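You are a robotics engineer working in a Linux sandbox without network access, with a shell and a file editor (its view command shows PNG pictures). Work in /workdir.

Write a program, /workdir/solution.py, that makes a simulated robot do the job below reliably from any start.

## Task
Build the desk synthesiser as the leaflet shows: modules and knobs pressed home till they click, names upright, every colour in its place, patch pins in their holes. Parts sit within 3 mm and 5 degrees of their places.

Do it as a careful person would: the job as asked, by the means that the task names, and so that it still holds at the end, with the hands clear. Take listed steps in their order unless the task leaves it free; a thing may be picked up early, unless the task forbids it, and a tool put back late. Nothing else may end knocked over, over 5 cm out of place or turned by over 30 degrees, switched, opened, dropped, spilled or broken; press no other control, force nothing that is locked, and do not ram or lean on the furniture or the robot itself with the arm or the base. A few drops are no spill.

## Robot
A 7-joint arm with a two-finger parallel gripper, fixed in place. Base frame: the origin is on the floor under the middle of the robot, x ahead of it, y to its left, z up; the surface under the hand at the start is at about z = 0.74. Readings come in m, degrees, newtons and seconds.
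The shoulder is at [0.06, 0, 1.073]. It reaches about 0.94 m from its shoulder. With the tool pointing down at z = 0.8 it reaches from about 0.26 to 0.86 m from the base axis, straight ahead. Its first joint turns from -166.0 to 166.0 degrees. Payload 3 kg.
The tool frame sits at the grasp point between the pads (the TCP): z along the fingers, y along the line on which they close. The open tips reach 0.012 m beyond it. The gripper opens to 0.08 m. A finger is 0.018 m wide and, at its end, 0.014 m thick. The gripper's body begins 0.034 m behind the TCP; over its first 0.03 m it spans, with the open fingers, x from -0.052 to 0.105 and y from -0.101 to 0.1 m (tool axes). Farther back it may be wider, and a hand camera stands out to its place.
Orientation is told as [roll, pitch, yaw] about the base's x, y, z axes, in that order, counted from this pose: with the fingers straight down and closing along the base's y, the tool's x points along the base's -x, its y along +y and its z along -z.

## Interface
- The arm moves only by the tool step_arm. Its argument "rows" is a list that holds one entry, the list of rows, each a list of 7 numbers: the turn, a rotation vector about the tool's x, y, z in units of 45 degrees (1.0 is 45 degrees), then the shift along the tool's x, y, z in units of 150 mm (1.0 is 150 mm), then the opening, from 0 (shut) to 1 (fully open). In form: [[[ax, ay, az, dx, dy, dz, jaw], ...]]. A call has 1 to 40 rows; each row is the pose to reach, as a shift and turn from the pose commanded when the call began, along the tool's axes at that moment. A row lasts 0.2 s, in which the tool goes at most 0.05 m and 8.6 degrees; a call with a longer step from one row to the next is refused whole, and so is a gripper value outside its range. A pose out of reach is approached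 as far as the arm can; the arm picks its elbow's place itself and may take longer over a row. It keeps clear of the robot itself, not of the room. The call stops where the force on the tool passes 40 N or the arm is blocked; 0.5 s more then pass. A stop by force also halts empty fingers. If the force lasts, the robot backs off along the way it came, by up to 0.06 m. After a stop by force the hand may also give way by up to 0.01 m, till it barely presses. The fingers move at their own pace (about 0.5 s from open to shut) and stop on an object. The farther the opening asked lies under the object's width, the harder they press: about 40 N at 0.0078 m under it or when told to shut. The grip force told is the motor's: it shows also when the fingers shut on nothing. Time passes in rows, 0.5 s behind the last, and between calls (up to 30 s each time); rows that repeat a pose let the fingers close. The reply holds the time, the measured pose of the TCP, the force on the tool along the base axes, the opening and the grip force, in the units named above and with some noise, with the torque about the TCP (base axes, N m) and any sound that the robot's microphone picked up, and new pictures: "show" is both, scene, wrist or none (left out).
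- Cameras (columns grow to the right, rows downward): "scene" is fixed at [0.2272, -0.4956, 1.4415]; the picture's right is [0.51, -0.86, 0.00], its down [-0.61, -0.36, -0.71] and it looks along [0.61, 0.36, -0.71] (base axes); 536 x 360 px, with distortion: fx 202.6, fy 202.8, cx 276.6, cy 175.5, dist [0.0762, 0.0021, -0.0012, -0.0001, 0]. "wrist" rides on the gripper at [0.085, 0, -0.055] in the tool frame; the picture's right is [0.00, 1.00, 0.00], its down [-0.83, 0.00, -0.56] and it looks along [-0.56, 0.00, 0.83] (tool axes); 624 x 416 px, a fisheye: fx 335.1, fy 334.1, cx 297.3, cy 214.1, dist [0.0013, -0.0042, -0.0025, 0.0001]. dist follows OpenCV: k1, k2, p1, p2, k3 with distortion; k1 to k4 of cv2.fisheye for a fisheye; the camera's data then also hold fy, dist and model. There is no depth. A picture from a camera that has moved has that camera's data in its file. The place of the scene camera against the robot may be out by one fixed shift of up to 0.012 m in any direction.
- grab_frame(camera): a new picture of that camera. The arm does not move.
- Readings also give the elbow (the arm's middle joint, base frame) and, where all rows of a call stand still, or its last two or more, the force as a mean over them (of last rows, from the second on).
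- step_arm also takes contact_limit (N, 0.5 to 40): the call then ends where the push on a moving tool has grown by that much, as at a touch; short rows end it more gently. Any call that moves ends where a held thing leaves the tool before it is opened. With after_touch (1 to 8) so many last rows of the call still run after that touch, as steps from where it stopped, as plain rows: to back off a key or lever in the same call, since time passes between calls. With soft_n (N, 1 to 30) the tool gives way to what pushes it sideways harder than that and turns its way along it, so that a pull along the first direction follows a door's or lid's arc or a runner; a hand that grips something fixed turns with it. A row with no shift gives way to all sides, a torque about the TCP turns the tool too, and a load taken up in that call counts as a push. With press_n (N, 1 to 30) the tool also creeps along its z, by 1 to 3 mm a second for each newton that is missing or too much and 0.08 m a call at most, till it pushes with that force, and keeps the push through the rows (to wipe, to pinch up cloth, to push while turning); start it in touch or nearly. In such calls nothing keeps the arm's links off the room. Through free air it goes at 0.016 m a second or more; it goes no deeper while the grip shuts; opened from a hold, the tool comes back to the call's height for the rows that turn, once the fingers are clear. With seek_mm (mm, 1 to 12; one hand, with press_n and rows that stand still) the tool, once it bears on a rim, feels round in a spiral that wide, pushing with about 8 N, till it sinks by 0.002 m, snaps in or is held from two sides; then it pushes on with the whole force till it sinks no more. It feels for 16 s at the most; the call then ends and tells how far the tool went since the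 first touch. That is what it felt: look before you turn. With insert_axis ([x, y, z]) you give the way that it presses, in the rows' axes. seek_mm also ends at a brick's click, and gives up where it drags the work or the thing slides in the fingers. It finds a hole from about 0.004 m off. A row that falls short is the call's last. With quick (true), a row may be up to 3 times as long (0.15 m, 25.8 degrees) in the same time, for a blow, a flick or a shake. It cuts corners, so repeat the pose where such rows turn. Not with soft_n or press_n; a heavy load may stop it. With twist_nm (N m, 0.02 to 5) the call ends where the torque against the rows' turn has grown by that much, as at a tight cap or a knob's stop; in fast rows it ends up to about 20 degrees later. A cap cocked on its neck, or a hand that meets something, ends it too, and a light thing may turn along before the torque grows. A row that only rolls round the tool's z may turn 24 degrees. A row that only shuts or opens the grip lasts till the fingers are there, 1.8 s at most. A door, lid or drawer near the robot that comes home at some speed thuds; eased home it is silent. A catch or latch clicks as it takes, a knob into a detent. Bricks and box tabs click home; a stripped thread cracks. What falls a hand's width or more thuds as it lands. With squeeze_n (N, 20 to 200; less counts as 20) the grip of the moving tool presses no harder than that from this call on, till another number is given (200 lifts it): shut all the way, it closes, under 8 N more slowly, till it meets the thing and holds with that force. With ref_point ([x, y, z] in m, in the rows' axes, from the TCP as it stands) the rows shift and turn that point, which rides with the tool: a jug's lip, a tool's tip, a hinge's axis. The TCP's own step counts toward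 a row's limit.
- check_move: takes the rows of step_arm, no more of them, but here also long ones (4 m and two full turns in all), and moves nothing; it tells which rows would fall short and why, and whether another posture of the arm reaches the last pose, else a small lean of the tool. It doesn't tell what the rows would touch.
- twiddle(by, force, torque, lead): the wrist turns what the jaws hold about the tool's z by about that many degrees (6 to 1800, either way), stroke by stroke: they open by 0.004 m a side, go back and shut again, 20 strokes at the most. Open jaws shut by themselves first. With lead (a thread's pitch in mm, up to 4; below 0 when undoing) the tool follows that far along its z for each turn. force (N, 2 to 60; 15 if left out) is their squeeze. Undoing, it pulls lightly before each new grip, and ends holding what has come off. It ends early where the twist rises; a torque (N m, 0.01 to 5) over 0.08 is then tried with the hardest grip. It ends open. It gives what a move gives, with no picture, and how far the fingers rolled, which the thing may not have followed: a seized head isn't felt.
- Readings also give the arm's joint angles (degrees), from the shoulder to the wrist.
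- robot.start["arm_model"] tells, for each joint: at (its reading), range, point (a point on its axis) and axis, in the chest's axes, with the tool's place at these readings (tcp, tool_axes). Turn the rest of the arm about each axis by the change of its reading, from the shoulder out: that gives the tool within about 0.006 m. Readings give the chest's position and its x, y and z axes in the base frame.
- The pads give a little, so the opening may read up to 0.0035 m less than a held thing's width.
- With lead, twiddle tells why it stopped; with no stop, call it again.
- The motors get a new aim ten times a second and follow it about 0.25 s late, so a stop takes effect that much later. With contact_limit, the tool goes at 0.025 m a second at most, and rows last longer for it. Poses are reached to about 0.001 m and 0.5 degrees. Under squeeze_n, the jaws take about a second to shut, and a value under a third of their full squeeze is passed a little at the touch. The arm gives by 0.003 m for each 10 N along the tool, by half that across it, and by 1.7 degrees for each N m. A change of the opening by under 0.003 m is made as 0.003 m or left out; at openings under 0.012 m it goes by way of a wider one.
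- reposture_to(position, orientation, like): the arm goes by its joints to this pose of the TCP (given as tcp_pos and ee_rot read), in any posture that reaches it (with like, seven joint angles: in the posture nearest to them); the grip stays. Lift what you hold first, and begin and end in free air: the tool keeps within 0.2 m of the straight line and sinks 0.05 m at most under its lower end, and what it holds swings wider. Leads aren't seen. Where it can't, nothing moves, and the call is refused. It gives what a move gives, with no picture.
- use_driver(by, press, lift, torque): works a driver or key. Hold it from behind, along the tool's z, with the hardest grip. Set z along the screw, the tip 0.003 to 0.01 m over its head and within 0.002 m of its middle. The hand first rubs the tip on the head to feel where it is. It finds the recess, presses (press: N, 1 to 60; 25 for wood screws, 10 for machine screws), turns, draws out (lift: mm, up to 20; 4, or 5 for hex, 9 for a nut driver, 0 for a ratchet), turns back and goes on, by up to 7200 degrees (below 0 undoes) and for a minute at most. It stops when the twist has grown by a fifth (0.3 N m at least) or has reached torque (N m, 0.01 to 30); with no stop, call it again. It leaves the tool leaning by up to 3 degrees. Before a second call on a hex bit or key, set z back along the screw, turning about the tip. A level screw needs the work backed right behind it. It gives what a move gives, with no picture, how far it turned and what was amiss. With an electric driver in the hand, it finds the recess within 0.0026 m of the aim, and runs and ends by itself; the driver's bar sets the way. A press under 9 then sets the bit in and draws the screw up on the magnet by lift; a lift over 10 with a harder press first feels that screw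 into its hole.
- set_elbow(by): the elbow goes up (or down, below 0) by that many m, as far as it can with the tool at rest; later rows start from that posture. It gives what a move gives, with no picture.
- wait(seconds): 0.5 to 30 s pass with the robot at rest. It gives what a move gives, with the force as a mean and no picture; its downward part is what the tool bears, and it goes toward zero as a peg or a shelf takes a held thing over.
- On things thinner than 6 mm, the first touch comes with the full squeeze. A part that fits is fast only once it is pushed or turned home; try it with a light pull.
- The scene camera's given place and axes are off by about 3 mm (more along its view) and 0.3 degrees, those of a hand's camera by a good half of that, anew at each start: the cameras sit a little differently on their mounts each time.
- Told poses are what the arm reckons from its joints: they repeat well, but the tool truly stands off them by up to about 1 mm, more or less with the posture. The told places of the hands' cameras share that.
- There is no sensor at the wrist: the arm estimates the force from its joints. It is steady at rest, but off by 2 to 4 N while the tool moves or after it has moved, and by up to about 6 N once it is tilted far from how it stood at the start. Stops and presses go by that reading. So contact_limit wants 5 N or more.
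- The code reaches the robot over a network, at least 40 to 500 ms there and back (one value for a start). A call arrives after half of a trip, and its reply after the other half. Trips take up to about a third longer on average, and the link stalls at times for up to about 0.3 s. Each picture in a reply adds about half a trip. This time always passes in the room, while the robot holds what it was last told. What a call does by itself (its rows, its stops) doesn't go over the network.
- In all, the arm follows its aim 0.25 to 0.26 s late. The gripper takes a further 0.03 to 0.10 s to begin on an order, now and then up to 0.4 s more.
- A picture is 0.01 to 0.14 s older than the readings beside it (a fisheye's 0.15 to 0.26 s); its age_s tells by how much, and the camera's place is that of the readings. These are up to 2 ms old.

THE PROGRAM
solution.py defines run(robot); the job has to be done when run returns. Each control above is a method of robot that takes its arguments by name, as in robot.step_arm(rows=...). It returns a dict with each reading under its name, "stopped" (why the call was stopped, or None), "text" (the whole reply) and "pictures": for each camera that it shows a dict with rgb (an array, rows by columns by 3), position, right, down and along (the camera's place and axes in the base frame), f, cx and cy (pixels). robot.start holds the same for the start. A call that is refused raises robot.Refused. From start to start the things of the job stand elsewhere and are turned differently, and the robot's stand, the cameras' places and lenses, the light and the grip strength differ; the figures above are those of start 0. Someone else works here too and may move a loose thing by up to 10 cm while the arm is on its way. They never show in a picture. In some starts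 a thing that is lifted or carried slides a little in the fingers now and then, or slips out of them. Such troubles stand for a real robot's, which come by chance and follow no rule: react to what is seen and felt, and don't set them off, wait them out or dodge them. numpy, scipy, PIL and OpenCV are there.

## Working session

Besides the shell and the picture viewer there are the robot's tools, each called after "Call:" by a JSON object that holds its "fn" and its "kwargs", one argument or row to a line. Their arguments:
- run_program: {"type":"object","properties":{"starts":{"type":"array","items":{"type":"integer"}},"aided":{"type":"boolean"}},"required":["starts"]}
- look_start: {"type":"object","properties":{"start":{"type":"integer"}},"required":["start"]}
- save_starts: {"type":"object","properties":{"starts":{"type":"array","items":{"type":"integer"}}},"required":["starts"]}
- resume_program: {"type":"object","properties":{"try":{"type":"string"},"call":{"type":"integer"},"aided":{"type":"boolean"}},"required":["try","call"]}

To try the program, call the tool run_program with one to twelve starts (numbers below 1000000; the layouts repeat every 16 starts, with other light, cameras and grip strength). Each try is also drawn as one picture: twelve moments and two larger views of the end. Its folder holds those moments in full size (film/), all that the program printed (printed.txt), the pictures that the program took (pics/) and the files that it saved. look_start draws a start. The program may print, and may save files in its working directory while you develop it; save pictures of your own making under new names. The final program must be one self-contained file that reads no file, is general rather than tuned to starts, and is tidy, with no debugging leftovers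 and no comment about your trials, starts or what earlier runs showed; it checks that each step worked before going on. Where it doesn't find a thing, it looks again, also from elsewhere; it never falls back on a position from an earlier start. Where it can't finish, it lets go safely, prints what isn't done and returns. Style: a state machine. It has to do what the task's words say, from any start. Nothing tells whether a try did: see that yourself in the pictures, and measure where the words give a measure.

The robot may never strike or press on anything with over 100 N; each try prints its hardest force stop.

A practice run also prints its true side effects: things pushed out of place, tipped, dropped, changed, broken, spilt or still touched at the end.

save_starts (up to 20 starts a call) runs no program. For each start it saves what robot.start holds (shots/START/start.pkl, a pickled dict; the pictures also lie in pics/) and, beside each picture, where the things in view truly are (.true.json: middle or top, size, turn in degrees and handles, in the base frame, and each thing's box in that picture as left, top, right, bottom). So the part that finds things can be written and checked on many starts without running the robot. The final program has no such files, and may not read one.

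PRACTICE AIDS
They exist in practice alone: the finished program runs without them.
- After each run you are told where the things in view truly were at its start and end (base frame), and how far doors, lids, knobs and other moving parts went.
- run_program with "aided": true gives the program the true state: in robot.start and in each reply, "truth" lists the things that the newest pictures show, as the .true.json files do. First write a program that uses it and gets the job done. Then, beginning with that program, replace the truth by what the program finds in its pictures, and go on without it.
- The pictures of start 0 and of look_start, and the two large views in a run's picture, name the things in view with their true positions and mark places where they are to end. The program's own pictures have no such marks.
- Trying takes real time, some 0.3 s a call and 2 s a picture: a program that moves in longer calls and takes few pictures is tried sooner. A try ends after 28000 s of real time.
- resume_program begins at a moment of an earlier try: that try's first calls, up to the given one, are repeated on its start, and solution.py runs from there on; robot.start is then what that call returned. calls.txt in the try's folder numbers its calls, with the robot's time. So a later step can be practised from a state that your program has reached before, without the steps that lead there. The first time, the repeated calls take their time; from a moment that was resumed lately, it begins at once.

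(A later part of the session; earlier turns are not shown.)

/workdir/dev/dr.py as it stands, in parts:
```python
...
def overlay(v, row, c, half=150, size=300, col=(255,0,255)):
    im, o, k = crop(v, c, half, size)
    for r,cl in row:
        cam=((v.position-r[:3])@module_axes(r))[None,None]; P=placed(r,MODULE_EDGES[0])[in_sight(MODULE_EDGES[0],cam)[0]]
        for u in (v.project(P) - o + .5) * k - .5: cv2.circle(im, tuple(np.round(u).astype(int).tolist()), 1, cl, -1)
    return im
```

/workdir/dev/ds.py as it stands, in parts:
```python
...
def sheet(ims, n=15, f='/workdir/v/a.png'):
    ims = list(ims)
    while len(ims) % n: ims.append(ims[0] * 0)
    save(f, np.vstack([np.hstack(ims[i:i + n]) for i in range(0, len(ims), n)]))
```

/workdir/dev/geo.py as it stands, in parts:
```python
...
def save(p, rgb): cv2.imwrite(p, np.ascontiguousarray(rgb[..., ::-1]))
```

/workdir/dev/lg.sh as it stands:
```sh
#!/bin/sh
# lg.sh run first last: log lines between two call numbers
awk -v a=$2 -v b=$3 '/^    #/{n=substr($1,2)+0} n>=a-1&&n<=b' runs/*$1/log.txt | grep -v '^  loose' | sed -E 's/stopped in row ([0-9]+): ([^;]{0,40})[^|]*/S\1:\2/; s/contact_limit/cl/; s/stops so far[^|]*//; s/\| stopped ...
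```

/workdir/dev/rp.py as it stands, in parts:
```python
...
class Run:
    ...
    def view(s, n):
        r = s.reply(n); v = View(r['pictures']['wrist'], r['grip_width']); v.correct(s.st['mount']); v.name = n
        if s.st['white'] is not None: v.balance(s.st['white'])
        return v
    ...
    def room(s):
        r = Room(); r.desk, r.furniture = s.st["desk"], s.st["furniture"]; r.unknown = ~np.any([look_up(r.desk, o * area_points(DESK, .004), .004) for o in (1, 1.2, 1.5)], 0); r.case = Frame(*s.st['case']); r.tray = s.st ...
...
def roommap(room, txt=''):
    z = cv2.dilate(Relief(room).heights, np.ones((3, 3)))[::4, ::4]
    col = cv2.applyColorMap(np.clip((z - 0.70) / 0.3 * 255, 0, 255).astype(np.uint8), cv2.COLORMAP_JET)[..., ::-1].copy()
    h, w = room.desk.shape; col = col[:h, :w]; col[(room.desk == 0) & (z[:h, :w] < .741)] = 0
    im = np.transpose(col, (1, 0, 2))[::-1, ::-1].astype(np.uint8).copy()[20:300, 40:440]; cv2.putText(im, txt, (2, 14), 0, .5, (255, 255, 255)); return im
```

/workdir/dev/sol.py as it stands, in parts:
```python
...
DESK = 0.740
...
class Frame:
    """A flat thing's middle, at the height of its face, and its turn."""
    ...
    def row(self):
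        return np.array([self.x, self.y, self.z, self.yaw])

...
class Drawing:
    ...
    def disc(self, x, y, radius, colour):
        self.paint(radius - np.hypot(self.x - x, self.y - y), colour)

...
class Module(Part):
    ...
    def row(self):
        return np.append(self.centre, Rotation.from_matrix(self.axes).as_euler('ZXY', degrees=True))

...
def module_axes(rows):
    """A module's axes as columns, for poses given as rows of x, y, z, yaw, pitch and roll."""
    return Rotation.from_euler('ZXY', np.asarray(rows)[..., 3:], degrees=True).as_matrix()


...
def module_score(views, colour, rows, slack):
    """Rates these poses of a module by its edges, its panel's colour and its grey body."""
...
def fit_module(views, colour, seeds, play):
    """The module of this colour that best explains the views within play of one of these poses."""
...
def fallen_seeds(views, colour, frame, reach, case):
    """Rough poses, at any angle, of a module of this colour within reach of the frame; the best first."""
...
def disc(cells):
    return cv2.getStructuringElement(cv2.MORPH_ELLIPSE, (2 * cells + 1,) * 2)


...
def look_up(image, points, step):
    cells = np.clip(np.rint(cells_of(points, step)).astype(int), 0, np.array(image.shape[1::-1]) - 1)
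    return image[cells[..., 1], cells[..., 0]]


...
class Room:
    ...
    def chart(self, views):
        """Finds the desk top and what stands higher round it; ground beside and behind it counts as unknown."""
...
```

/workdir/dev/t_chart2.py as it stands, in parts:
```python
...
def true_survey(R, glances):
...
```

```bash
cd /workdir; sh dev/lg.sh 032_start152 33 93 175
```

```text
    #32 step n6  PIC t120 [0.8093, 0.1629, 0.9492] F[-0.2, 0.7, -0.9] w0.0801  
  tray [  0.708    0.1618   0.749  315.1301]
  cpu 31
choose [None try None]
  part silver module [0.3362 0.6811 0.7753] ax[-0. -0. -1.] q0.71 f0 slant 0 yaw 44
inspect [oscillator module try 0]
    #33 step n20  PIC t133 [0.2806, 0.7037, 0.903] F[0.8, 0.0, -1.5] w0.0801  
    #34 step n4  PIC t135 [0.3592, 0.6254, 0.9065] F[-0.2, 0.2, -2.0] w0.0801  
  part silver module [0.3359 0.6822 0.7761] ax[-0. -0. -1.] q0.73 f0 slant 0 yaw 44
plan [oscillator module try 1]
  grasp [0.3359 0.6822 0.7911] yaw -136 tilt 0 bank 0 open 0.019 c[0.    0.    0.015] lean -0 v2.57 -> [0.5105 0.541  0.782 ]
grip [oscillator module try 1]
    #35 step n7  t140 [0.3352, 0.6829, 0.8108] F[0.3, 1.1, -0.9] w0.0191  
    #36 step n4 cl=8.0 t141 [0.3365, 0.6823, 0.791] F[-0.1, -0.9, 0.8] w0.0191  
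    #37 step n3  t142 [0.3365, 0.6821, 0.7909] F[-0.2, -1.0, 0.9] w0.0088  
    #38 step n2  t144 [0.3364, 0.6818, 0.809] F[-0.3, 0.9, -2.2] w0.0088  
insert [oscillator module try 1]
    #39 step n13  t146 [0.4093, 0.6235, 0.8477] F[-0.6, 0.7, -1.1] w0.0 S6:the held thing left the tool
  !! Slipped()
after_slip [oscillator module try 1]
    #40 step n4  t147 [0.4088, 0.6233, 0.8874] F[0.8, 0.9, -1.6] w0.0  
    #41 step n8  t149 [0.4088, 0.6234, 0.8872] F[0.8, 0.7, -1.5] w0.0  
    #42 step n5  PIC t151 [0.3153, 0.7247, 0.921] F[0.2, -0.9, -1.5] w0.0799  
    #43 step n5  PIC t153 [0.363, 0.5983, 0.9198] F[-0.8, -0.2, -1.0] w0.0799  
  tray [  0.708    0.1618   0.749  315.1301]
  cpu 7
choose [oscillator module try 1]
  part silver module [0.4773 0.7586 0.7852] ax[ 0.1   0.1  -0.99] q0.53 f0 slant 8 yaw 136
inspect [oscillator module try 1]
    #44 step n6  PIC t162 [0.4203, 0.775, 0.9155] F[-0.4, -0.9, -0.9] w0.0799  
    #45 set_ n0  t163 [0.4201, 0.7751, 0.9158] F[-0.2, -0.6, -1.0] w0.0799  out of reach, approached as far as the arm can: row 1
    #46 step n1  PIC t164 [0.42, 0.7752, 0.9157] F[-0.2, -0.6, -1.0] w0.0799  
    #47 step n4  PIC t166 [0.5048, 0.7056, 0.9162] F[-0.6, 0.9, -0.9] w0.0799  
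  part silver module [0.4884 0.7703 0.7807] ax[ 0.02 -0.24 -0.97] q0.57 f0 slant 14 yaw 137
  cpu 7
plan [oscillator module try 2]
give_up_part [oscillator module try 2]
choose [oscillator module try 2]
  part silver module [0.4884 0.7703 0.7807] ax[ 0.02 -0.24 -0.97] q0.57 f1 slant 14 yaw 137
inspect [oscillator module try 2]
    #48 step n4  PIC t175 [0.4291, 0.7674, 0.9113] F[0.1, 1.4, -0.4] w0.0799  
    #49 set_ n0  t176 [0.4288, 0.7676, 0.9113] F[-1.1, 0.9, -2.4] w0.0799  out of reach, approached as far as the arm can: row 1
    #50 step n1  PIC t177 [0.429, 0.7676, 0.9114] F[-1.0, 0.9, -2.3] w0.0799  
    #51 step n4  PIC t179 [0.5323, 0.7288, 0.9107] F[-0.3, 0.1, -0.3] w0.0799  
  part silver module [0.4884 0.7703 0.7807] ax[ 0.02 -0.24 -0.97] q0.57 f1 slant 14 yaw 137
  cpu 6
choose [oscillator module try 3]
  part silver module [0.4465 0.8089 0.7716] ax[-0. -0. -1.] q0.51 f0 slant 0 yaw -44
inspect [oscillator module try 3]
    #52 step n3  t186 [0.4454, 0.7751, 0.9062] F[0.6, 0.0, -0.6] w0.0799  
    #53 step n1 cl=12.0 t188 [0.4156, 0.7912, 0.9036] F[-0.1, 0.0, -2.1] w0.0799  
    #54 step n2  PIC t190 [0.3862, 0.8065, 0.9024] F[-0.2, 0.1, -1.3] w0.0799  
    #55 step n4 cl=12.0 PIC t195 [0.4901, 0.7674, 0.9024] F[-0.1, 0.0, -0.6] w0.0799  
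  part silver module [0.4465 0.8089 0.7716] ax[-0. -0. -1.] q0.51 f0 slant 0 yaw -44
  cpu 7
choose [oscillator module try 4]
  part silver module [0.5031 0.7769 0.8282] ax[ 0.67  0.62 -0.42] q0.51 f0 slant 65 yaw 132
inspect [oscillator module try 4]
    #56 step n40  t210 [0.4592, 0.6092, 0.9444] F[-1.3, 0.2, -0.4] w0.0799  
    #57 step n3  PIC t212 [0.5055, 0.6634, 0.9507] F[-0.7, -0.2, -1.1] w0.0799  
    #58 step n4  PIC t213 [0.4056, 0.7148, 0.9516] F[-0.9, -0.4, -0.4] w0.0799  
  part silver module [0.5031 0.7769 0.8282] ax[ 0.67  0.62 -0.42] q0.51 f0 slant 65 yaw 132
  cpu 8
choose [oscillator module try 5]
  part silver module [0.4743 0.7492 0.7659] ax[ 0.72  0.68 -0.11] q0.52 f0 slant 83 yaw -46
inspect [oscillator module try 5]
    #59 step n4  PIC t223 [0.5012, 0.6803, 0.8882] F[0.0, 0.8, -0.7] w0.0799  
    #60 step n4  PIC t225 [0.4028, 0.7294, 0.8895] F[-0.3, 0.0, -0.7] w0.0799  
  part silver module [0.4743 0.7492 0.7659] ax[ 0.72  0.68 -0.11] q0.52 f0 slant 83 yaw -46
  cpu 8
choose [oscillator module try 6]
  part silver module [0.5045 0.7931 0.8153] ax[ 0.55  0.42 -0.72] q0.52 f0 slant 44 yaw 126
inspect [oscillator module try 6]
    #61 step n5  PIC t235 [0.5004, 0.6781, 0.9379] F[-0.3, 0.7, 0.0] w0.0799  
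    #62 step n4  PIC t237 [0.4067, 0.7378, 0.9386] F[-0.2, -0.4, -1.2] w0.0799  
  part silver module [0.5174 0.7983 0.7993] ax[ 0.34  0.39 -0.86] q0.52 f0 slant 31 yaw 129
  cpu 9
plan [oscillator module try 7]
give_up_part [oscillator module try 7]
choose [oscillator module try 7]
  part silver module [0.5174 0.7983 0.7993] ax[ 0.34  0.39 -0.86] q0.52 f1 slant 31 yaw 129
inspect [oscillator module try 7]
    #63 step n5  PIC t248 [0.5018, 0.6472, 0.9237] F[-1.2, 0.7, -0.5] w0.0799  
    #64 step n4  PIC t249 [0.3991, 0.687, 0.9229] F[0.6, -0.9, -1.1] w0.0799  
  part silver module [0.4936 0.8147 0.8129] ax[ 0.43  0.19 -0.88] q0.51 f0 slant 28 yaw 119
  cpu 7
plan [oscillator module try 8]
give_up_part [oscillator module try 8]
choose [oscillator module try 8]
  part silver module [0.4936 0.8147 0.8129] ax[ 0.43  0.19 -0.88] q0.51 f1 slant 28 yaw 119
inspect [oscillator module try 8]
    #65 step n4  PIC t259 [0.488, 0.6717, 0.9392] F[-0.6, 0.6, -1.6] w0.0799  
    #66 step n4  PIC t260 [0.3826, 0.7028, 0.9389] F[-0.2, 0.5, -1.6] w0.0799  
  part silver module [0.5057 0.7884 0.817 ] ax[ 0.25  0.46 -0.85] q0.52 f0 slant 32 yaw -45
  cpu 7
plan [oscillator module try 9]
  grasp [0.4994 0.7791 0.8293] yaw -135 tilt 40 bank -10 open 0.029 c[ 0.0005 -0.      0.0166] lean 9 v1.29 -> None
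grip [oscillator module try 9]
    #67 step n26  t274 [0.4772, 0.7612, 0.8962] F[-1.1, 0.0, -0.3] w0.0293  
    #68 step n5 cl=12.0 t278 [0.5023, 0.7765, 0.8506] F[-0.6, -1.0, 0.6] w0.029  
    #69 step n5 cl=8.0 t280 [0.5027, 0.7771, 0.8493] F[-0.3, -1.4, -0.6] w0.0293 S3:the force on the tool changed by as much
    #70 step n3  t281 [0.5031, 0.7766, 0.8805] F[0.1, -0.9, -0.8] w0.0293  
inspect [oscillator module try 9]
    #71 step n1 cl=12.0 t282 [0.5031, 0.7771, 0.8965] F[-0.9, -0.4, -1.7] w0.0801  
    #72 step n33  PIC t290 [0.4548, 0.6277, 0.9407] F[-0.7, 1.0, -2.0] w0.0801  
    #73 step n4  PIC t292 [0.3826, 0.7106, 0.9399] F[-0.1, 0.8, -1.5] w0.0801  
  part silver module [0.5057 0.7884 0.817 ] ax[ 0.25  0.46 -0.85] q0.52 f1 slant 32 yaw -45
  cpu 8
choose [oscillator module try 10]
  part silver module [0.4673 0.7447 0.7922] ax[ 0.56  0.09 -0.83] q0.55 f0 slant 34 yaw -57
inspect [oscillator module try 10]
    #74 step n4  PIC t301 [0.4907, 0.6733, 0.9152] F[-0.3, -0.8, -1.2] w0.0801  
    #75 step n4  PIC t302 [0.3934, 0.7304, 0.9154] F[0.8, 0.6, -0.8] w0.0801  
  part silver module [0.4662 0.7443 0.7802] ax[0.67 0.74 0.02] q0.51 f0 slant 91 yaw -42
  cpu 8
plan [oscillator module try 11]
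  grasp [0.4544 0.7311 0.783 ] yaw -132 tilt 40 bank -3 open 0.029 c[ 0.0116 -0.      0.0135] lean -51 v1.21 -> None
grip [oscillator module try 11]
    #76 step n4  t312 [0.3939, 0.7298, 0.9896] F[0.5, 0.3, -1.3] w0.0295  
    #77 step n17  t316 [0.2669, 0.4544, 1.0985] F[-0.4, 0.4, -1.1] w0.0295  
    #78 repo n0  t321 [0.268, 0.4548, 1.0999] F[-0.6, 0.5, -1.6] w0.0295  
    #79 step n20  t326 [0.4559, 0.7313, 0.8045] F[-0.4, -0.3, 0.2] w0.0295  
    #80 step n5 cl=8.0 t328 [0.4548, 0.7312, 0.7851] F[0.7, 0.3, 2.4] w0.0295  
    #81 step n3  t330 [0.4546, 0.7314, 0.785] F[-0.1, 0.9, 3.5] w0.0  
    #82 step n2  t331 [0.4546, 0.7311, 0.7848] F[-0.3, 0.4, -0.8] w0.029  
    #83 step n3  t332 [0.454, 0.731, 0.8126] F[-0.2, -0.1, -0.5] w0.029  
inspect [oscillator module try 11]
    #84 step n40  PIC t342 [0.4983, 0.6781, 0.9037] F[0.2, -0.3, 0.5] w0.0801  
    #85 step n4  PIC t343 [0.3963, 0.7184, 0.9036] F[-0.1, 1.3, -1.4] w0.0801  
  part silver module [0.4662 0.7443 0.7802] ax[0.67 0.74 0.02] q0.51 f1 slant 91 yaw -42
  cpu 8
choose [oscillator module try 12]
  part silver module [0.5085 0.8012 0.8112] ax[ 0.43  0.39 -0.81] q0.53 f0 slant 36 yaw 127
inspect [oscillator module try 12]
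    #86 step n4  PIC t352 [0.485, 0.6442, 0.9346] F[0.0, -0.1, -1.8] w0.0801  
    #87 step n4  PIC t354 [0.3872, 0.6975, 0.934] F[-0.4, -0.1, -0.4] w0.0801  
  part silver module [0.5145 0.8035 0.8045] ax[ 0.51  0.28 -0.81] q0.53 f0 slant 36 yaw 122
  cpu 7
plan [oscillator module try 13]
give_up_part [oscillator module try 13]
choose [oscillator module try 13]
  part silver module [0.5145 0.8035 0.8045] ax[ 0.51  0.28 -0.81] q0.53 f1 slant 36 yaw 122
inspect [oscillator module try 13]
    #88 step n4  PIC t363 [0.4738, 0.6417, 0.9274] F[-0.1, -0.3, 0.1] w0.0801  
    #89 step n4  PIC t365 [0.391, 0.7162, 0.9279] F[0.0, 1.0, -0.3] w0.0801  
  part silver module [0.5145 0.8035 0.8045] ax[ 0.51  0.28 -0.81] q0.53 f1 slant 36 yaw 122
  cpu 7
choose [oscillator module try 14]
  part blue module [0.2818 0.5235 0.7749] ax[-0. -0. -1.] q0.73 f0 slant 0 yaw 45
inspect [filter module try 0]
    #90 step n7  PIC t374 [0.3383, 0.5044, 0.9049] F[0.1, 0.9, 0.3] w0.0801  
    #91 step n4  PIC t376 [0.2559, 0.5774, 0.9052] F[0.0, -0.1, -0.5] w0.0801  
  part blue module [0.281  0.5237 0.7737] ax[-0. -0. -1.] q0.75 f0 slant 0 yaw 44
plan [filter module try 1]
  grasp [0.281  0.5237 0.7887] yaw -136 tilt 0 bank 0 open 0.019 c[0.    0.    0.015] lean -0 v2.57 -> [0.501  0.4965 0.782 ]
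grip [filter module try 1]
    #92 step n27  t385 [0.2817, 0.5236, 0.8092] F[-0.5, 0.2, -0.8] w0.0189  
    #93 step n5 cl=8.0 t386 [0.2811, 0.5237, 0.7881] F[0.2, 0.4, -0.1] w0.0189  
```

```bash
cd /workdir && grep -n "^review" runs/032_start152/log.txt; sed -n '/^review/,$p' runs/032_start152/log.txt | grep -v "^  loose" | grep -v "^    #" | cut -c1-170 | head -70
```

```text
790:review [green pin in A4 try 1]
857:review [oscillator module try 14]
933:review [oscillator module try 14]
review [green pin in A4 try 1]
choose [green pin in A4 try 1]
  part silver module [0.477  0.7456 0.7838] ax[ 0.29  0.4  -0.87] q0.54 f0 slant 29 yaw -41
inspect [oscillator module try 7]
  part silver module [0.477  0.7456 0.7838] ax[ 0.29  0.4  -0.87] q0.54 f0 slant 29 yaw -41
  cpu 6
choose [oscillator module try 8]
  part silver module [0.4891 0.8065 0.822 ] ax[ 0.79 -0.15 -0.6 ] q0.54 f0 slant 53 yaw -83
inspect [oscillator module try 8]
  part silver module [0.4891 0.8065 0.822 ] ax[ 0.79 -0.15 -0.6 ] q0.54 f0 slant 53 yaw -83
  cpu 6
choose [oscillator module try 9]
  part silver module [0.4743 0.7457 0.7851] ax[ 0.29  0.39 -0.87] q0.54 f0 slant 29 yaw -41
inspect [oscillator module try 9]
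  part silver module [0.4726 0.7556 0.7631] ax[ 0.64  0.77 -0.05] q0.52 f0 slant 87 yaw -40
  cpu 5
plan [oscillator module try 10]
  grasp [0.4612 0.7418 0.7655] yaw -130 tilt 45 bank -3 open 0.029 c[ 0.0109 -0.      0.0143] lean -42 v1.39 -> None
grip [oscillator module try 10]
inspect [oscillator module try 10]
  part silver module [0.4864 0.7553 0.756 ] ax[-0.3   0.06  0.95] q0.51 f1 slant 162 yaw 124
  cpu 6
plan [oscillator module try 11]
give_up_part [oscillator module try 11]
choose [oscillator module try 11]
  part silver module [0.4864 0.7553 0.756 ] ax[-0.3   0.06  0.95] q0.51 f2 slant 162 yaw 124
inspect [oscillator module try 11]
  part silver module [0.4864 0.7553 0.756 ] ax[-0.3   0.06  0.95] q0.51 f2 slant 162 yaw 124
  cpu 6
choose [oscillator module try 12]
  part silver module [0.5316 0.708  0.8461] ax[ 0.85 -0.35 -0.4 ] q0.57 f0 slant 66 yaw -101
inspect [oscillator module try 12]
  part silver module [0.5316 0.708  0.8461] ax[ 0.85 -0.35 -0.4 ] q0.57 f0 slant 66 yaw -101
  cpu 7
choose [oscillator module try 13]
  part silver module [0.5903 0.696  0.8307] ax[ 0.43  0.25 -0.87] q0.54 f0 slant 30 yaw 131
inspect [oscillator module try 13]
  part silver module [0.5903 0.696  0.8307] ax[ 0.43  0.25 -0.87] q0.54 f0 slant 30 yaw 131
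  cpu 7
choose [oscillator module try 14]
  part silver module [0.5903 0.696  0.8307] ax[ 0.43  0.25 -0.87] q0.54 f0 slant 30 yaw 131
review [oscillator module try 14]
choose [oscillator module try 7]
  part silver module [0.615  0.7084 0.799 ] ax[ 0.41  0.38 -0.83] q0.59 f0 slant 34 yaw 135
inspect [oscillator module try 7]
  part silver module [0.597  0.7089 0.8131] ax[ 0.35  0.52 -0.78] q0.57 f0 slant 39 yaw 139
  cpu 6
plan [oscillator module try 8]
  grasp [0.5919 0.7011 0.8248] yaw -46 tilt 7 bank 38 open 0.019 c[-0.     0.     0.015] lean 0 v2.04 -> None
grip [oscillator module try 8]
inspect [oscillator module try 8]
  part silver module [0.6261 0.7101 0.7964] ax[ 0.51  0.31 -0.8 ] q0.58 f0 slant 37 yaw 130
  cpu 6
plan [oscillator module try 9]
  grasp [0.616  0.7032 0.8075] yaw -140 tilt 45 bank 6 open 0.029 c[0.0007 0.     0.0165] lean 9 v1.05 -> None
grip [oscillator module try 9]
  !! Hindered('the hand was stopped on its way')
back_off [oscillator module try 9]
give_up_part [oscillator module try 10]
choose [oscillator module try 10]
  part silver module [0.6261 0.7101 0.7964] ax[ 0.51  0.31 -0.8 ] q0.58 f1 slant 37 yaw 130
inspect [oscillator module try 10]
  part silver module [0.6037 0.7029 0.8198] ax[ 0.61  0.2  -0.77] q0.58 f0 slant 40 yaw 125
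  cpu 6
plan [oscillator module try 11]
  grasp [0.5947 0.6984 0.8326] yaw -225 tilt 8 bank -37 open 0.019 c[ 0.0009 -0.      0.0163] lean -9 v1.79 -> None
grip [oscillator module try 11]
inspect [oscillator module try 11]
  part silver module [0.6148 0.7134 0.8065] ax[ 0.68  0.07 -0.73] q0.58 f1 slant 43 yaw 118
  cpu 7
```

```bash
cd /workdir/dev && cat > a.py <<'E'
from rp import *
R=Run('032_start152')
ims=[R.view(n).rgb for n in (42,43,46,60)]
sheet(ims,2)
E
python a.py
```

```text
(no output)
```

View /workdir/v/a.png

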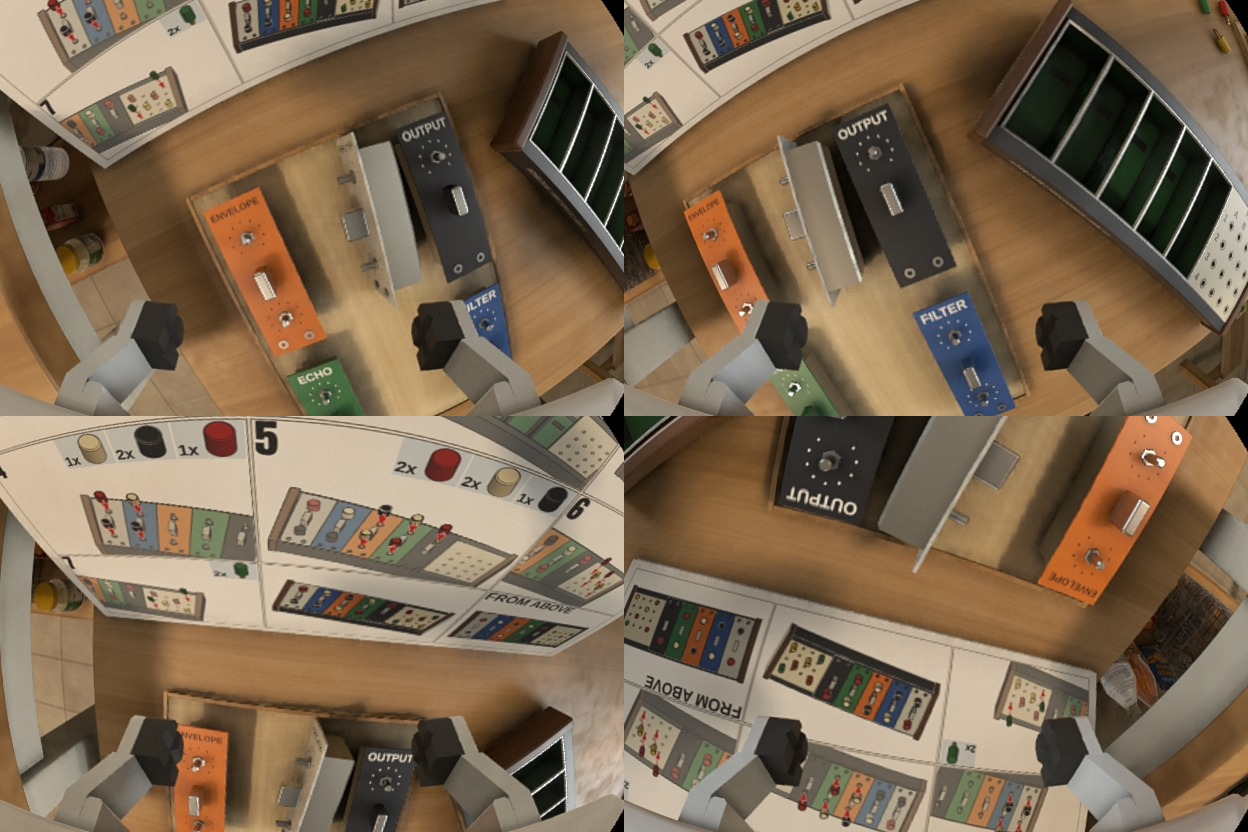

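```bash
cd /workdir/dev && cat dr.py; for f in t_f5.py t_f4.py t_chart2.py; do echo "--- $f"; cat $f; done; ls ../runs | tr '\n' ' '
```

```text
from rp import *
def all_drops():
    out=[]
    for d in sorted(glob.glob('/workdir/runs/*/drops.pkl')):
        R=Run(d.split('/')[-2])
        for x in pickle.load(open(d,'rb')): x['R']=R; x['name']=d.split('/')[-2][-2:]+x['colour'][:3]; out.append(x)
    return out
def crop(v,c,half=100,size=250):
    u=np.round(v.project(c)).astype(int); o=u-half
    im=np.pad(v.rgb,((half,half),(half,half),(0,0)))[max(u[1],0):u[1]+2*half,max(u[0],0):u[0]+2*half]
    return cv2.resize(im,(size,size),interpolation=cv2.INTER_CUBIC),o,size/(2*half)
def overlay(v, row, c, half=150, size=300, col=(255,0,255)):
    im, o, k = crop(v, c, half, size)
    for r,cl in row:
        cam=((v.position-r[:3])@module_axes(r))[None,None]; P=placed(r,MODULE_EDGES[0])[in_sight(MODULE_EDGES[0],cam)[0]]
        for u in (v.project(P) - o + .5) * k - .5: cv2.circle(im, tuple(np.round(u).astype(int).tolist()), 1, cl, -1)
    return im
--- t_f5.py
from t_plan import *
def one(s):
    K=Kinematics(pickle.load(open(f'../shots/{s}/start.pkl','rb'))); room=Room(); room.case=Frame(*CAL[s][1]); room.tray=Frame(*TRAY[s]); S=seats(); out=[]
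    for k in range(14,20):
        room.fitted=S[:k]; pl=Planner(K,room); home=S[k].part(room.case); txt=''
        for tilt,turn in ((50,180),(45,180),(-32,0)):
            p=Part('pin','red',np.array([.6,.1,.746]),heading(0.)); ax=tool_axes(turn,tilt)
            best=None
            for sh in np.arange(-.016,.0161,.0016):
                pc=p.centre+sh*heading(turn); pc[2]=.7407-.012*ax[2,2]+.009*abs(ax[2,0])
                h=hold(p,pc[None],ax[None],False)[0]
                if h<.3: continue
                f=pl.fitting(Grasp(Pose(pc,turn,tilt),.022,.012,(p.centre-pc)@ax,p.axis@ax,0),home)
                if f: best=max(best or (0,0),(round(h+f[1],2),round(h,1)))
            txt+=f'{best[0]:.1f}' if best else '---'; txt+='/'
        out.append(S[k].name+' '+txt)
    return f'{s} r{K.radius(room.case.at(.12,0)):.2f} '+' '.join(out)
print('\n'.join(Pool(2).map(one,range(16))))
--- t_f4.py
from t_plan import *
s=4;K,room=setup(s); S=seats(); room.loose=[p for p in room.loose if p.kind!='module']; room.fitted=S[:5]
p=[p for p in room.loose if p.kind=='knob' and p.colour=='red'][0]; pl=Planner(K,room,p); G=pl.grasps(p); home=S[5].part(room.case)
seen=set()
for g in G:
    if g.pose.tilt in seen: continue
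    seen.add(g.pose.tilt); f=pl.fitting(g,home); print(g.pose.tilt,round(g.value,2),g.centre,g.lean,f and (round(f[1],2),f[0].yaw))
g=G[0]; yaws=room.case.yaw+np.arange(0,360,30.); t=0*yaws; ax=tool_axes(yaws,t); pls=home.centre-ax@g.centre
print(pl.comfort(pls,yaws,t)); print(1000*(pls[:,2]-pl.relief.lowest(pls,ax,.021,.016,.002))); print(pl.relief.doubt(pls,ax)); print(pl.relief.height(pls[:1],.03),pl.relief.height(pls[:1],.06),pl.relief.height(pls[:1],.11))
--- t_chart2.py
from t_sw import *
from multiprocessing import Pool
def true_survey(R, glances):
    L=open(R.d+'log.txt').read().split('\n')
    def first(name):
        i=[k for k,l in enumerate(L) if l.startswith(name)][0]
        return int([l for l in L[i:] if l.startswith('    #')][0].split()[0][1:])
    a,b,c=first('calibrate'),first('find_parts'),first('choose')
    ns=[n for n,m in zip(R.pics,R.pics[1:]) if n<c and np.linalg.norm(np.subtract(R.calls[n][2]['tcp_pos'],R.calls[m][2]['tcp_pos']))>0.004]
    over=[n for n in ns if n<a]; cal=[n for n in ns if a<=n<b][1:-1]; close=[n for n in ns if n>=b]
    over=over if glances else over[-8:]
    return [R.view(n) for n in over+cal],[R.view(n) for n in close]
def one(st):
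    R=Run(st); out=st
    for g in (False,):
        V,C=true_survey(R,g); room=R.room(); e=R.eyes(); e.room=room; room.chart(V+C)
        out+=' | '+' '.join(f'{p.colour[:2]}{p.quality:.2f}' for p in sorted(room.loose,key=lambda p:p.colour))
    room.loose=[]; rel=Relief(room)
    ns=[i for i,c in enumerate(R.calls) if not isinstance(c[2],str)]
    P=np.array([R.calls[i][2]['tcp_pos'] for i in ns]); A=np.array([Rotation.from_euler('xyz',R.calls[i][2]['ee_rot'],degrees=True).as_matrix()@tool_axes(0.,0.) for i in ns])
    old=Relief(R.room())
    print(out,'doubt',(old.doubt(P,A)>0).sum(),(rel.doubt(P,A)>0).sum(),'inside',(old.floor(P,A,BODY,.005)>P[:,2]+.003).sum(),(rel.floor(P,A,BODY,.005)>P[:,2]+.003).sum(),flush=True)
    return cv2.resize(roommap(room,st[-2:]),(256,179),interpolation=cv2.INTER_AREA)
if __name__=='__main__':
    ims=Pool(2).map(one,sys.argv[1:],1)
    while len(ims)%5: ims.append(0*ims[0])
    cv2.imwrite('/workdir/v/a.png',np.vstack([np.hstack(ims[i:i+5]) for i in range(0,len(ims),5)])[...,::-1])
002_start1 003_start15 004_start0 004_start15 004_start9 005_start15 006_start15 007_start16 007_start17 007_start18 007_start19 007_start20 007_start21 007_start22 007_start23 008_start24 008_start25 008_start26 008_start27 008_start28 008_start29 008_start30 008_start31 009_start15 010_start15 011_start15 012_start15 013_start15 014_start15 015_start15 016_start35 017_start48 017_start49 017_start50 017_start51 017_start52 017_start53 017_start54 017_start55 017_start56 017_start57 017_start58 017_start59 018_start64 018_start68 018_start71 018_start73 018_start74 018_start76 018_start77 018_start78 018_start79 019_start48 019_start49 019_start50 019_start51 019_start52 019_start53 019_start55 019_start56 019_start57 020_start48 020_start50 020_start53 020_start56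 020_start59 020_start76 021_start48 022_start48 022_start49 022_start51 022_start53 022_start57 022_start58 023_start80 023_start81 023_start82 023_start83 023_start84 023_start85 023_start86 023_start87 024_start80 024_start87 024_start88 024_start89 024_start90 024_start91 024_start92 024_start93 024_start94 024_start95 025_start100 025_start101 025_start102 025_start103 025_start106 025_start90 025_start96 025_start97 025_start98 025_start99 026_start104 026_start105 026_start107 026_start108 026_start109 026_start110 026_start111 026_start112 026_start113 026_start119 027_start110 028_start107 029_start114 029_start115 029_start116 029_start117 029_start118 029_start120 029_start121 029_start122 029_start123 029_start124 030_start125 030_start126 030_start127 030_start128 030_start129 030_start130 030_start131 030_start132 030_start133 030_start134 030_start135 030_start136 031_start137 031_start138 031_start139 031_start140 031_start141 031_start142 031_start143 031_start144 031_start145 031_start146 031_start147 031_start148 032_start149 032_start150 032_start151 032_start152 032_start153 032_start154 032_start155 032_start156 032_start157 032_start158 032_start159 032_start160 
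```

```bash
cd /workdir/dev && cat drop_tail.py; ls ../runs/*/drops.pkl; ls -t t_m*.py | head -4; cat $(ls -t t_m*.py | head -1); cat $(ls -t t_m*.py | sed -n 2p); ls /tmp/*.pkl
```

```text
# ---- drop harness ----
def run(robot):
    px = Proxy(robot); job = Job(px); arm = job.arm; room = job.room; drops = []
    rng = np.random.default_rng(int(abs(robot.start['pictures']['wrist']['rgb'].sum())))
    try:
        state = job.find_case
        while state != job.choose: state = state()
        keep = rng.integers(0, 3)
        for k, seat in enumerate(job.seats[:5]):
            job.seat = seat
            if not job.candidates(): continue
            job.part = job.candidates()[0]; state = job.inspect
            while state not in (job.insert, job.choose): state = state()
            if state == job.choose: continue
            if k < keep:
                try:
                    while state != job.choose: state = state()
                except Slipped: arm.rise(0.04)
                continue
            pose = job.as_held(job.goal).moved(0.034 * UP); relief = Relief(room)
            load = (job.part.bulk() - job.grasp.pose.place) @ job.grasp.pose.axes
            path = job.pilot.route(pose, relief, load)
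            if path is None: break
            under = np.array([relief.height(p.place + load @ p.axes.T, 0.001).max() for p in path])
            rows = [i for i in range(2, len(path) - 1) if under[i] > 0.765] or [len(path) // 2]
            if k > keep and rng.random() < .7: rows = [i for i in rows if not room.case.covers(path[i].place, CASE_HALF + .04)] or rows
            row = rng.choice(rows); path = path[:row + 2]
            place, axes = arm.place, arm.axes
            rr = [[*map(float, np.append(Rotation.from_matrix(axes.T @ p.axes).as_rotvec() / (np.pi / 4), (p.place - place) @ axes / 0.15)), 0.0 if i < row else 0.3] for i, p in enumerate(path)]
            arm.held_width = None; arm.opening = 0.024
            arm.call(px.step_arm, rows=[rr], show='none'); at = arm.pose
            arm.rise(0.04); arm.rest(6)
            first = len(px.calls)
            job.eyes.look(np.append(at.place[:2], DESK + 0.03), 0.26, (-0.06, 0.06))
            t = [t for t in arm.reply['truth'] if t['name'] == seat.name] if isinstance(arm.reply.get('truth'), list) else None
            if not t: print('no truth', seat.name, type(arm.reply.get('truth'))); continue
            t = t[0]; c = np.array(t['centre'])
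            room.loose.append(Part('module', 'dropped', np.append(c[:2], t['foot_top_z'][1]), heading(t['yaw'] + 90.)))
            job.eyes.look(c, 0.22, (-0.055, 0.055))
            if t['tilt'] > 3:
                for turn in (0, 90, 180, 270):
                    try: job.eyes.look(c, 0.2, yaws=t['yaw'] + turn + np.array([0, 20, -20]), tilt=-8.0)
                    except Hindered: pass
            drops.append(dict(colour=seat.colour, truth=t, at=(at.place, at.yaw), calls=(first, len(px.calls) - 1), fitted=len(room.fitted), case=room.case.row))
            print(seat.name[:4], 'tilt', t['tilt'], 'z', t['foot_top_z'], 'off', (c - at.place)[:2].round(3), end='; ')
    except Exception: print(traceback.format_exc()[-500:])
    open('log.txt', 'w').write('\n'.join(LOG) + '\n'); pickle.dump(px.calls, open('calls.pkl', 'wb')); pickle.dump(drops, open('drops.pkl', 'wb'))
    pickle.dump(dict(mount=job.eyes.mount, white=job.eyes.white, desk=job.room.desk, furniture=job.room.furniture, case=job.room.case and job.room.case.row, tray=job.room.tray and job.room.tray.row), open('state.pkl', 'wb'))
../runs/019_start48/drops.pkl
../runs/019_start49/drops.pkl
../runs/019_start50/drops.pkl
../runs/019_start51/drops.pkl
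../runs/019_start52/drops.pkl
../runs/019_start53/drops.pkl
../runs/019_start55/drops.pkl
../runs/019_start56/drops.pkl
../runs/019_start57/drops.pkl
t_m11.py
t_m10.py
t_m9.py
t_m8.py
from dr import *
if os.environ.get("VAR"): import var
import sol
D=all_drops(); GT=pickle.load(open('gt6.pkl','rb')); ims=[]
for x in D:
    if x['name'] not in sys.argv[1:]: continue
    R=x['R']; V=R.views(*x['calls'])[2:4]; g=GT[x['name']]; e=R.eyes(); e.room.case=Frame(*x['case'])
    fr=Frame(*(g[:3]+(.04,-.03,0)),0.); e.find_fallen(V,x['colour'],fr,.17); m=e.room.loose[0]
    print(x['name'],m.row,m.quality,g,sol.module_score(V,x['colour'],g[None],0))
    for v in V: ims.append(overlay(v,[(m.row,(255,0,255))],g[:3],200,340))
    v=V[0]; v.rgb=np.uint8(255*np.dstack([v.tint(x['colour']),v.tint('grey'),v.clear*.3])); ims.append(overlay(v,[],g[:3],200,340))
sheet(ims,3)
from dr import *
if os.environ.get("VAR"): import var
from multiprocessing import Pool
D=all_drops(); GT=pickle.load(open('gt6.pkl','rb'))
def gtm(x):
    A=module_axes(GT[x['name']]); return Module('module',x['colour'],GT[x['name']][:3],-A[:,2],1.,True,name=A[:,1])
def f(i):
    x=D[i]; R=x['R']; V=R.views(*x['calls'])[2:4]; g=gtm(x); e=R.eyes(); room=e.room; room.case=Frame(*x['case']); t0=time.process_time()
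    room.fitted=leaflet()[:x['fitted']]
    T={}
    for n in R.pics[:14]:
        for t in R.calls[n][2]['truth']:
            if t['name'].endswith(' module'): T[t['name']]=t
    org={c:Module('module',c,np.array(T[n+' module']['centre'])+.005*UP,-UP,name=heading(T[n+' module']['yaw']+90.)) for n,c,_ in MODULES}
    cols=list(org); k=cols.index(x['colour']); room.berths=[org[c] for c in cols[:k+1]]
    others=[org[c] for c in cols[k+1:]]+[gtm(y) for y in D[:i] if y['R'] is R]
    fr=Frame(*(g.centre+(.04,-.03,0)),0.); e.find_modules(V,[x['colour']],fr,.23)
    lv=[round(p.quality,2) for p in room.loose]
    if not any(p.quality>SURE_MODULE_QUALITY for p in room.loose): e.find_fallen(V,x['colour'],fr,.17)
    m=max(room.loose,key=lambda p:p.quality,default=None); t1=time.process_time()
    s=f"{x['name']} {x['truth']['tilt']:3} lv{lv} "+(f"q{m.quality:.2f} e{np.linalg.norm(m.crown-g.crown)*1000:.1f}/{np.degrees(np.arccos(min(1,m.axis@g.axis))):.0f}" if m else 'NONE')
    room.loose=others+[g]; P=Planner(R.K,room,g); G=sorted(P.grasps(g),key=lambda a:-a.value); home=leaflet()[k].part(room.case)
    d=P.direct(G,home)[0]; n=P.indirect(G)
    def sh(a): return a and f'w{a.width*1000:.0f} t{a.pose.tilt:.0f} b{a.pose.bank:.0f} l{a.lean:.0f} v{a.value:.1f}'
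    return s+f" | {len(G)} D[{sh(d)}] I[{sh(n)}] top {g.slant>45 and bool(P.toppling(g))} t{t1-t0:.0f},{time.process_time()-t1:.0f}"
with Pool(2) as p: print('\n'.join(p.map(f,range(len(D)))))
/tmp/joint.pkl
/tmp/kind.pkl
/tmp/pin.pkl
/tmp/small_new.pkl
/tmp/small_old.pkl
```

```bash
cd /workdir/dev && cat > a.py <<'E'
from dr import *
from t_chart2 import true_survey
R=Run('032_start152'); V=[R.view(n) for n in (42,43)]; room=R.room()
seeds=np.array([(0.350,0.679,0.768,yaw,0,roll) for yaw in (-53,127) for roll in (90,-90,84,-84)])
ms=[fit_module(V,'silver',s,0.006) for s in seeds]; m=max(ms,key=lambda m:m.quality); print([round(x.quality,2) for x in ms]); print(m.row,m.quality,m.slant,m.foot)
fr=Frame(0.353,0.668,DESK,0)
S=fallen_seeds(V,'silver',fr,0.17,room.case); d=np.linalg.norm(S[:,:3]-m.centre,axis=1); al=module_axes(S)[:,:,2]@-m.axis
print('rank of near seeds',np.flatnonzero((d<.012)&(al>.85))[:10],len(S)); print(S[:6].round(3), module_score(V,'silver',S[:6],.003), module_score(V,'silver',m.row[None],.003))
ims=[]
for v in V:
    ims.append(overlay(v,[(m.row,(255,0,255))],m.centre))
    for t in ('silver','grey'): ims.append(np.repeat(v.tints[t][...,None],3,2)); ims[-1]=cv2.resize(ims[-1],(450,300))
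top=np.vstack([np.hstack(ims[:3]),np.hstack(ims[3:])])
A,C=true_survey(R,False); room.chart(A+C); mp=cv2.resize(roommap(room),None,fx=1.5,fy=1.5,interpolation=cv2.INTER_NEAREST)
save('/workdir/v/a.png',np.vstack([top,np.pad(mp,((0,0),(0,1200-mp.shape[1]),(0,0)))]))
for p in [(0.4773,0.7586),(0.4884,0.7703),(0.4465,0.8089),(0.5031,0.7769),(0.4743,0.7492),(0.4662,0.7443),(.615,.7084),(.35,.679)]: print(p,look_up(room.furniture,np.array(p),.004),look_up(cv2.dilate(room.furniture,disc(6)),np.array(p),.004))
E
python a.py
```

```text
[0.4, 0.51, 0.42, 0.51, 0.49, 0.41, 0.49, 0.43]
[  0.3506   0.6824   0.7735 -52.9295   1.1694 -82.1164] 0.5065452310119511 82.11807151505124 0.749576822831804
rank of near seeds [181 393 430 522 525 533 534 765 947 953] 2622
[[   0.479    0.758    0.784 -313.322   -3.259   -3.853]
 [   0.491    0.75     0.768   44.729    0.568  -11.89 ]
 [   0.479    0.754    0.792  411.915    8.708   -7.157]
 [   0.483    0.726    0.792  407.704    1.011  -88.767]
 [   0.463    0.774    0.78   220.81    14.075    2.712]
 [   0.475    0.766    0.772  224.614    4.807   26.58 ]] [0.6143 0.6139 0.6116 0.6    0.596  0.5971] [0.5916]
(0.4773, 0.7586) 0.77 0.8
(0.4884, 0.7703) 0.775 0.83
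(0.4465, 0.8089) 0.74 0.775
(0.5031, 0.7769) 0.8 0.83
(0.4743, 0.7492) 0.74 0.77
(0.4662, 0.7443) 0.74 0.77
(0.615, 0.7084) 0.74 0.795
(0.35, 0.679) 0.775 0.775
```

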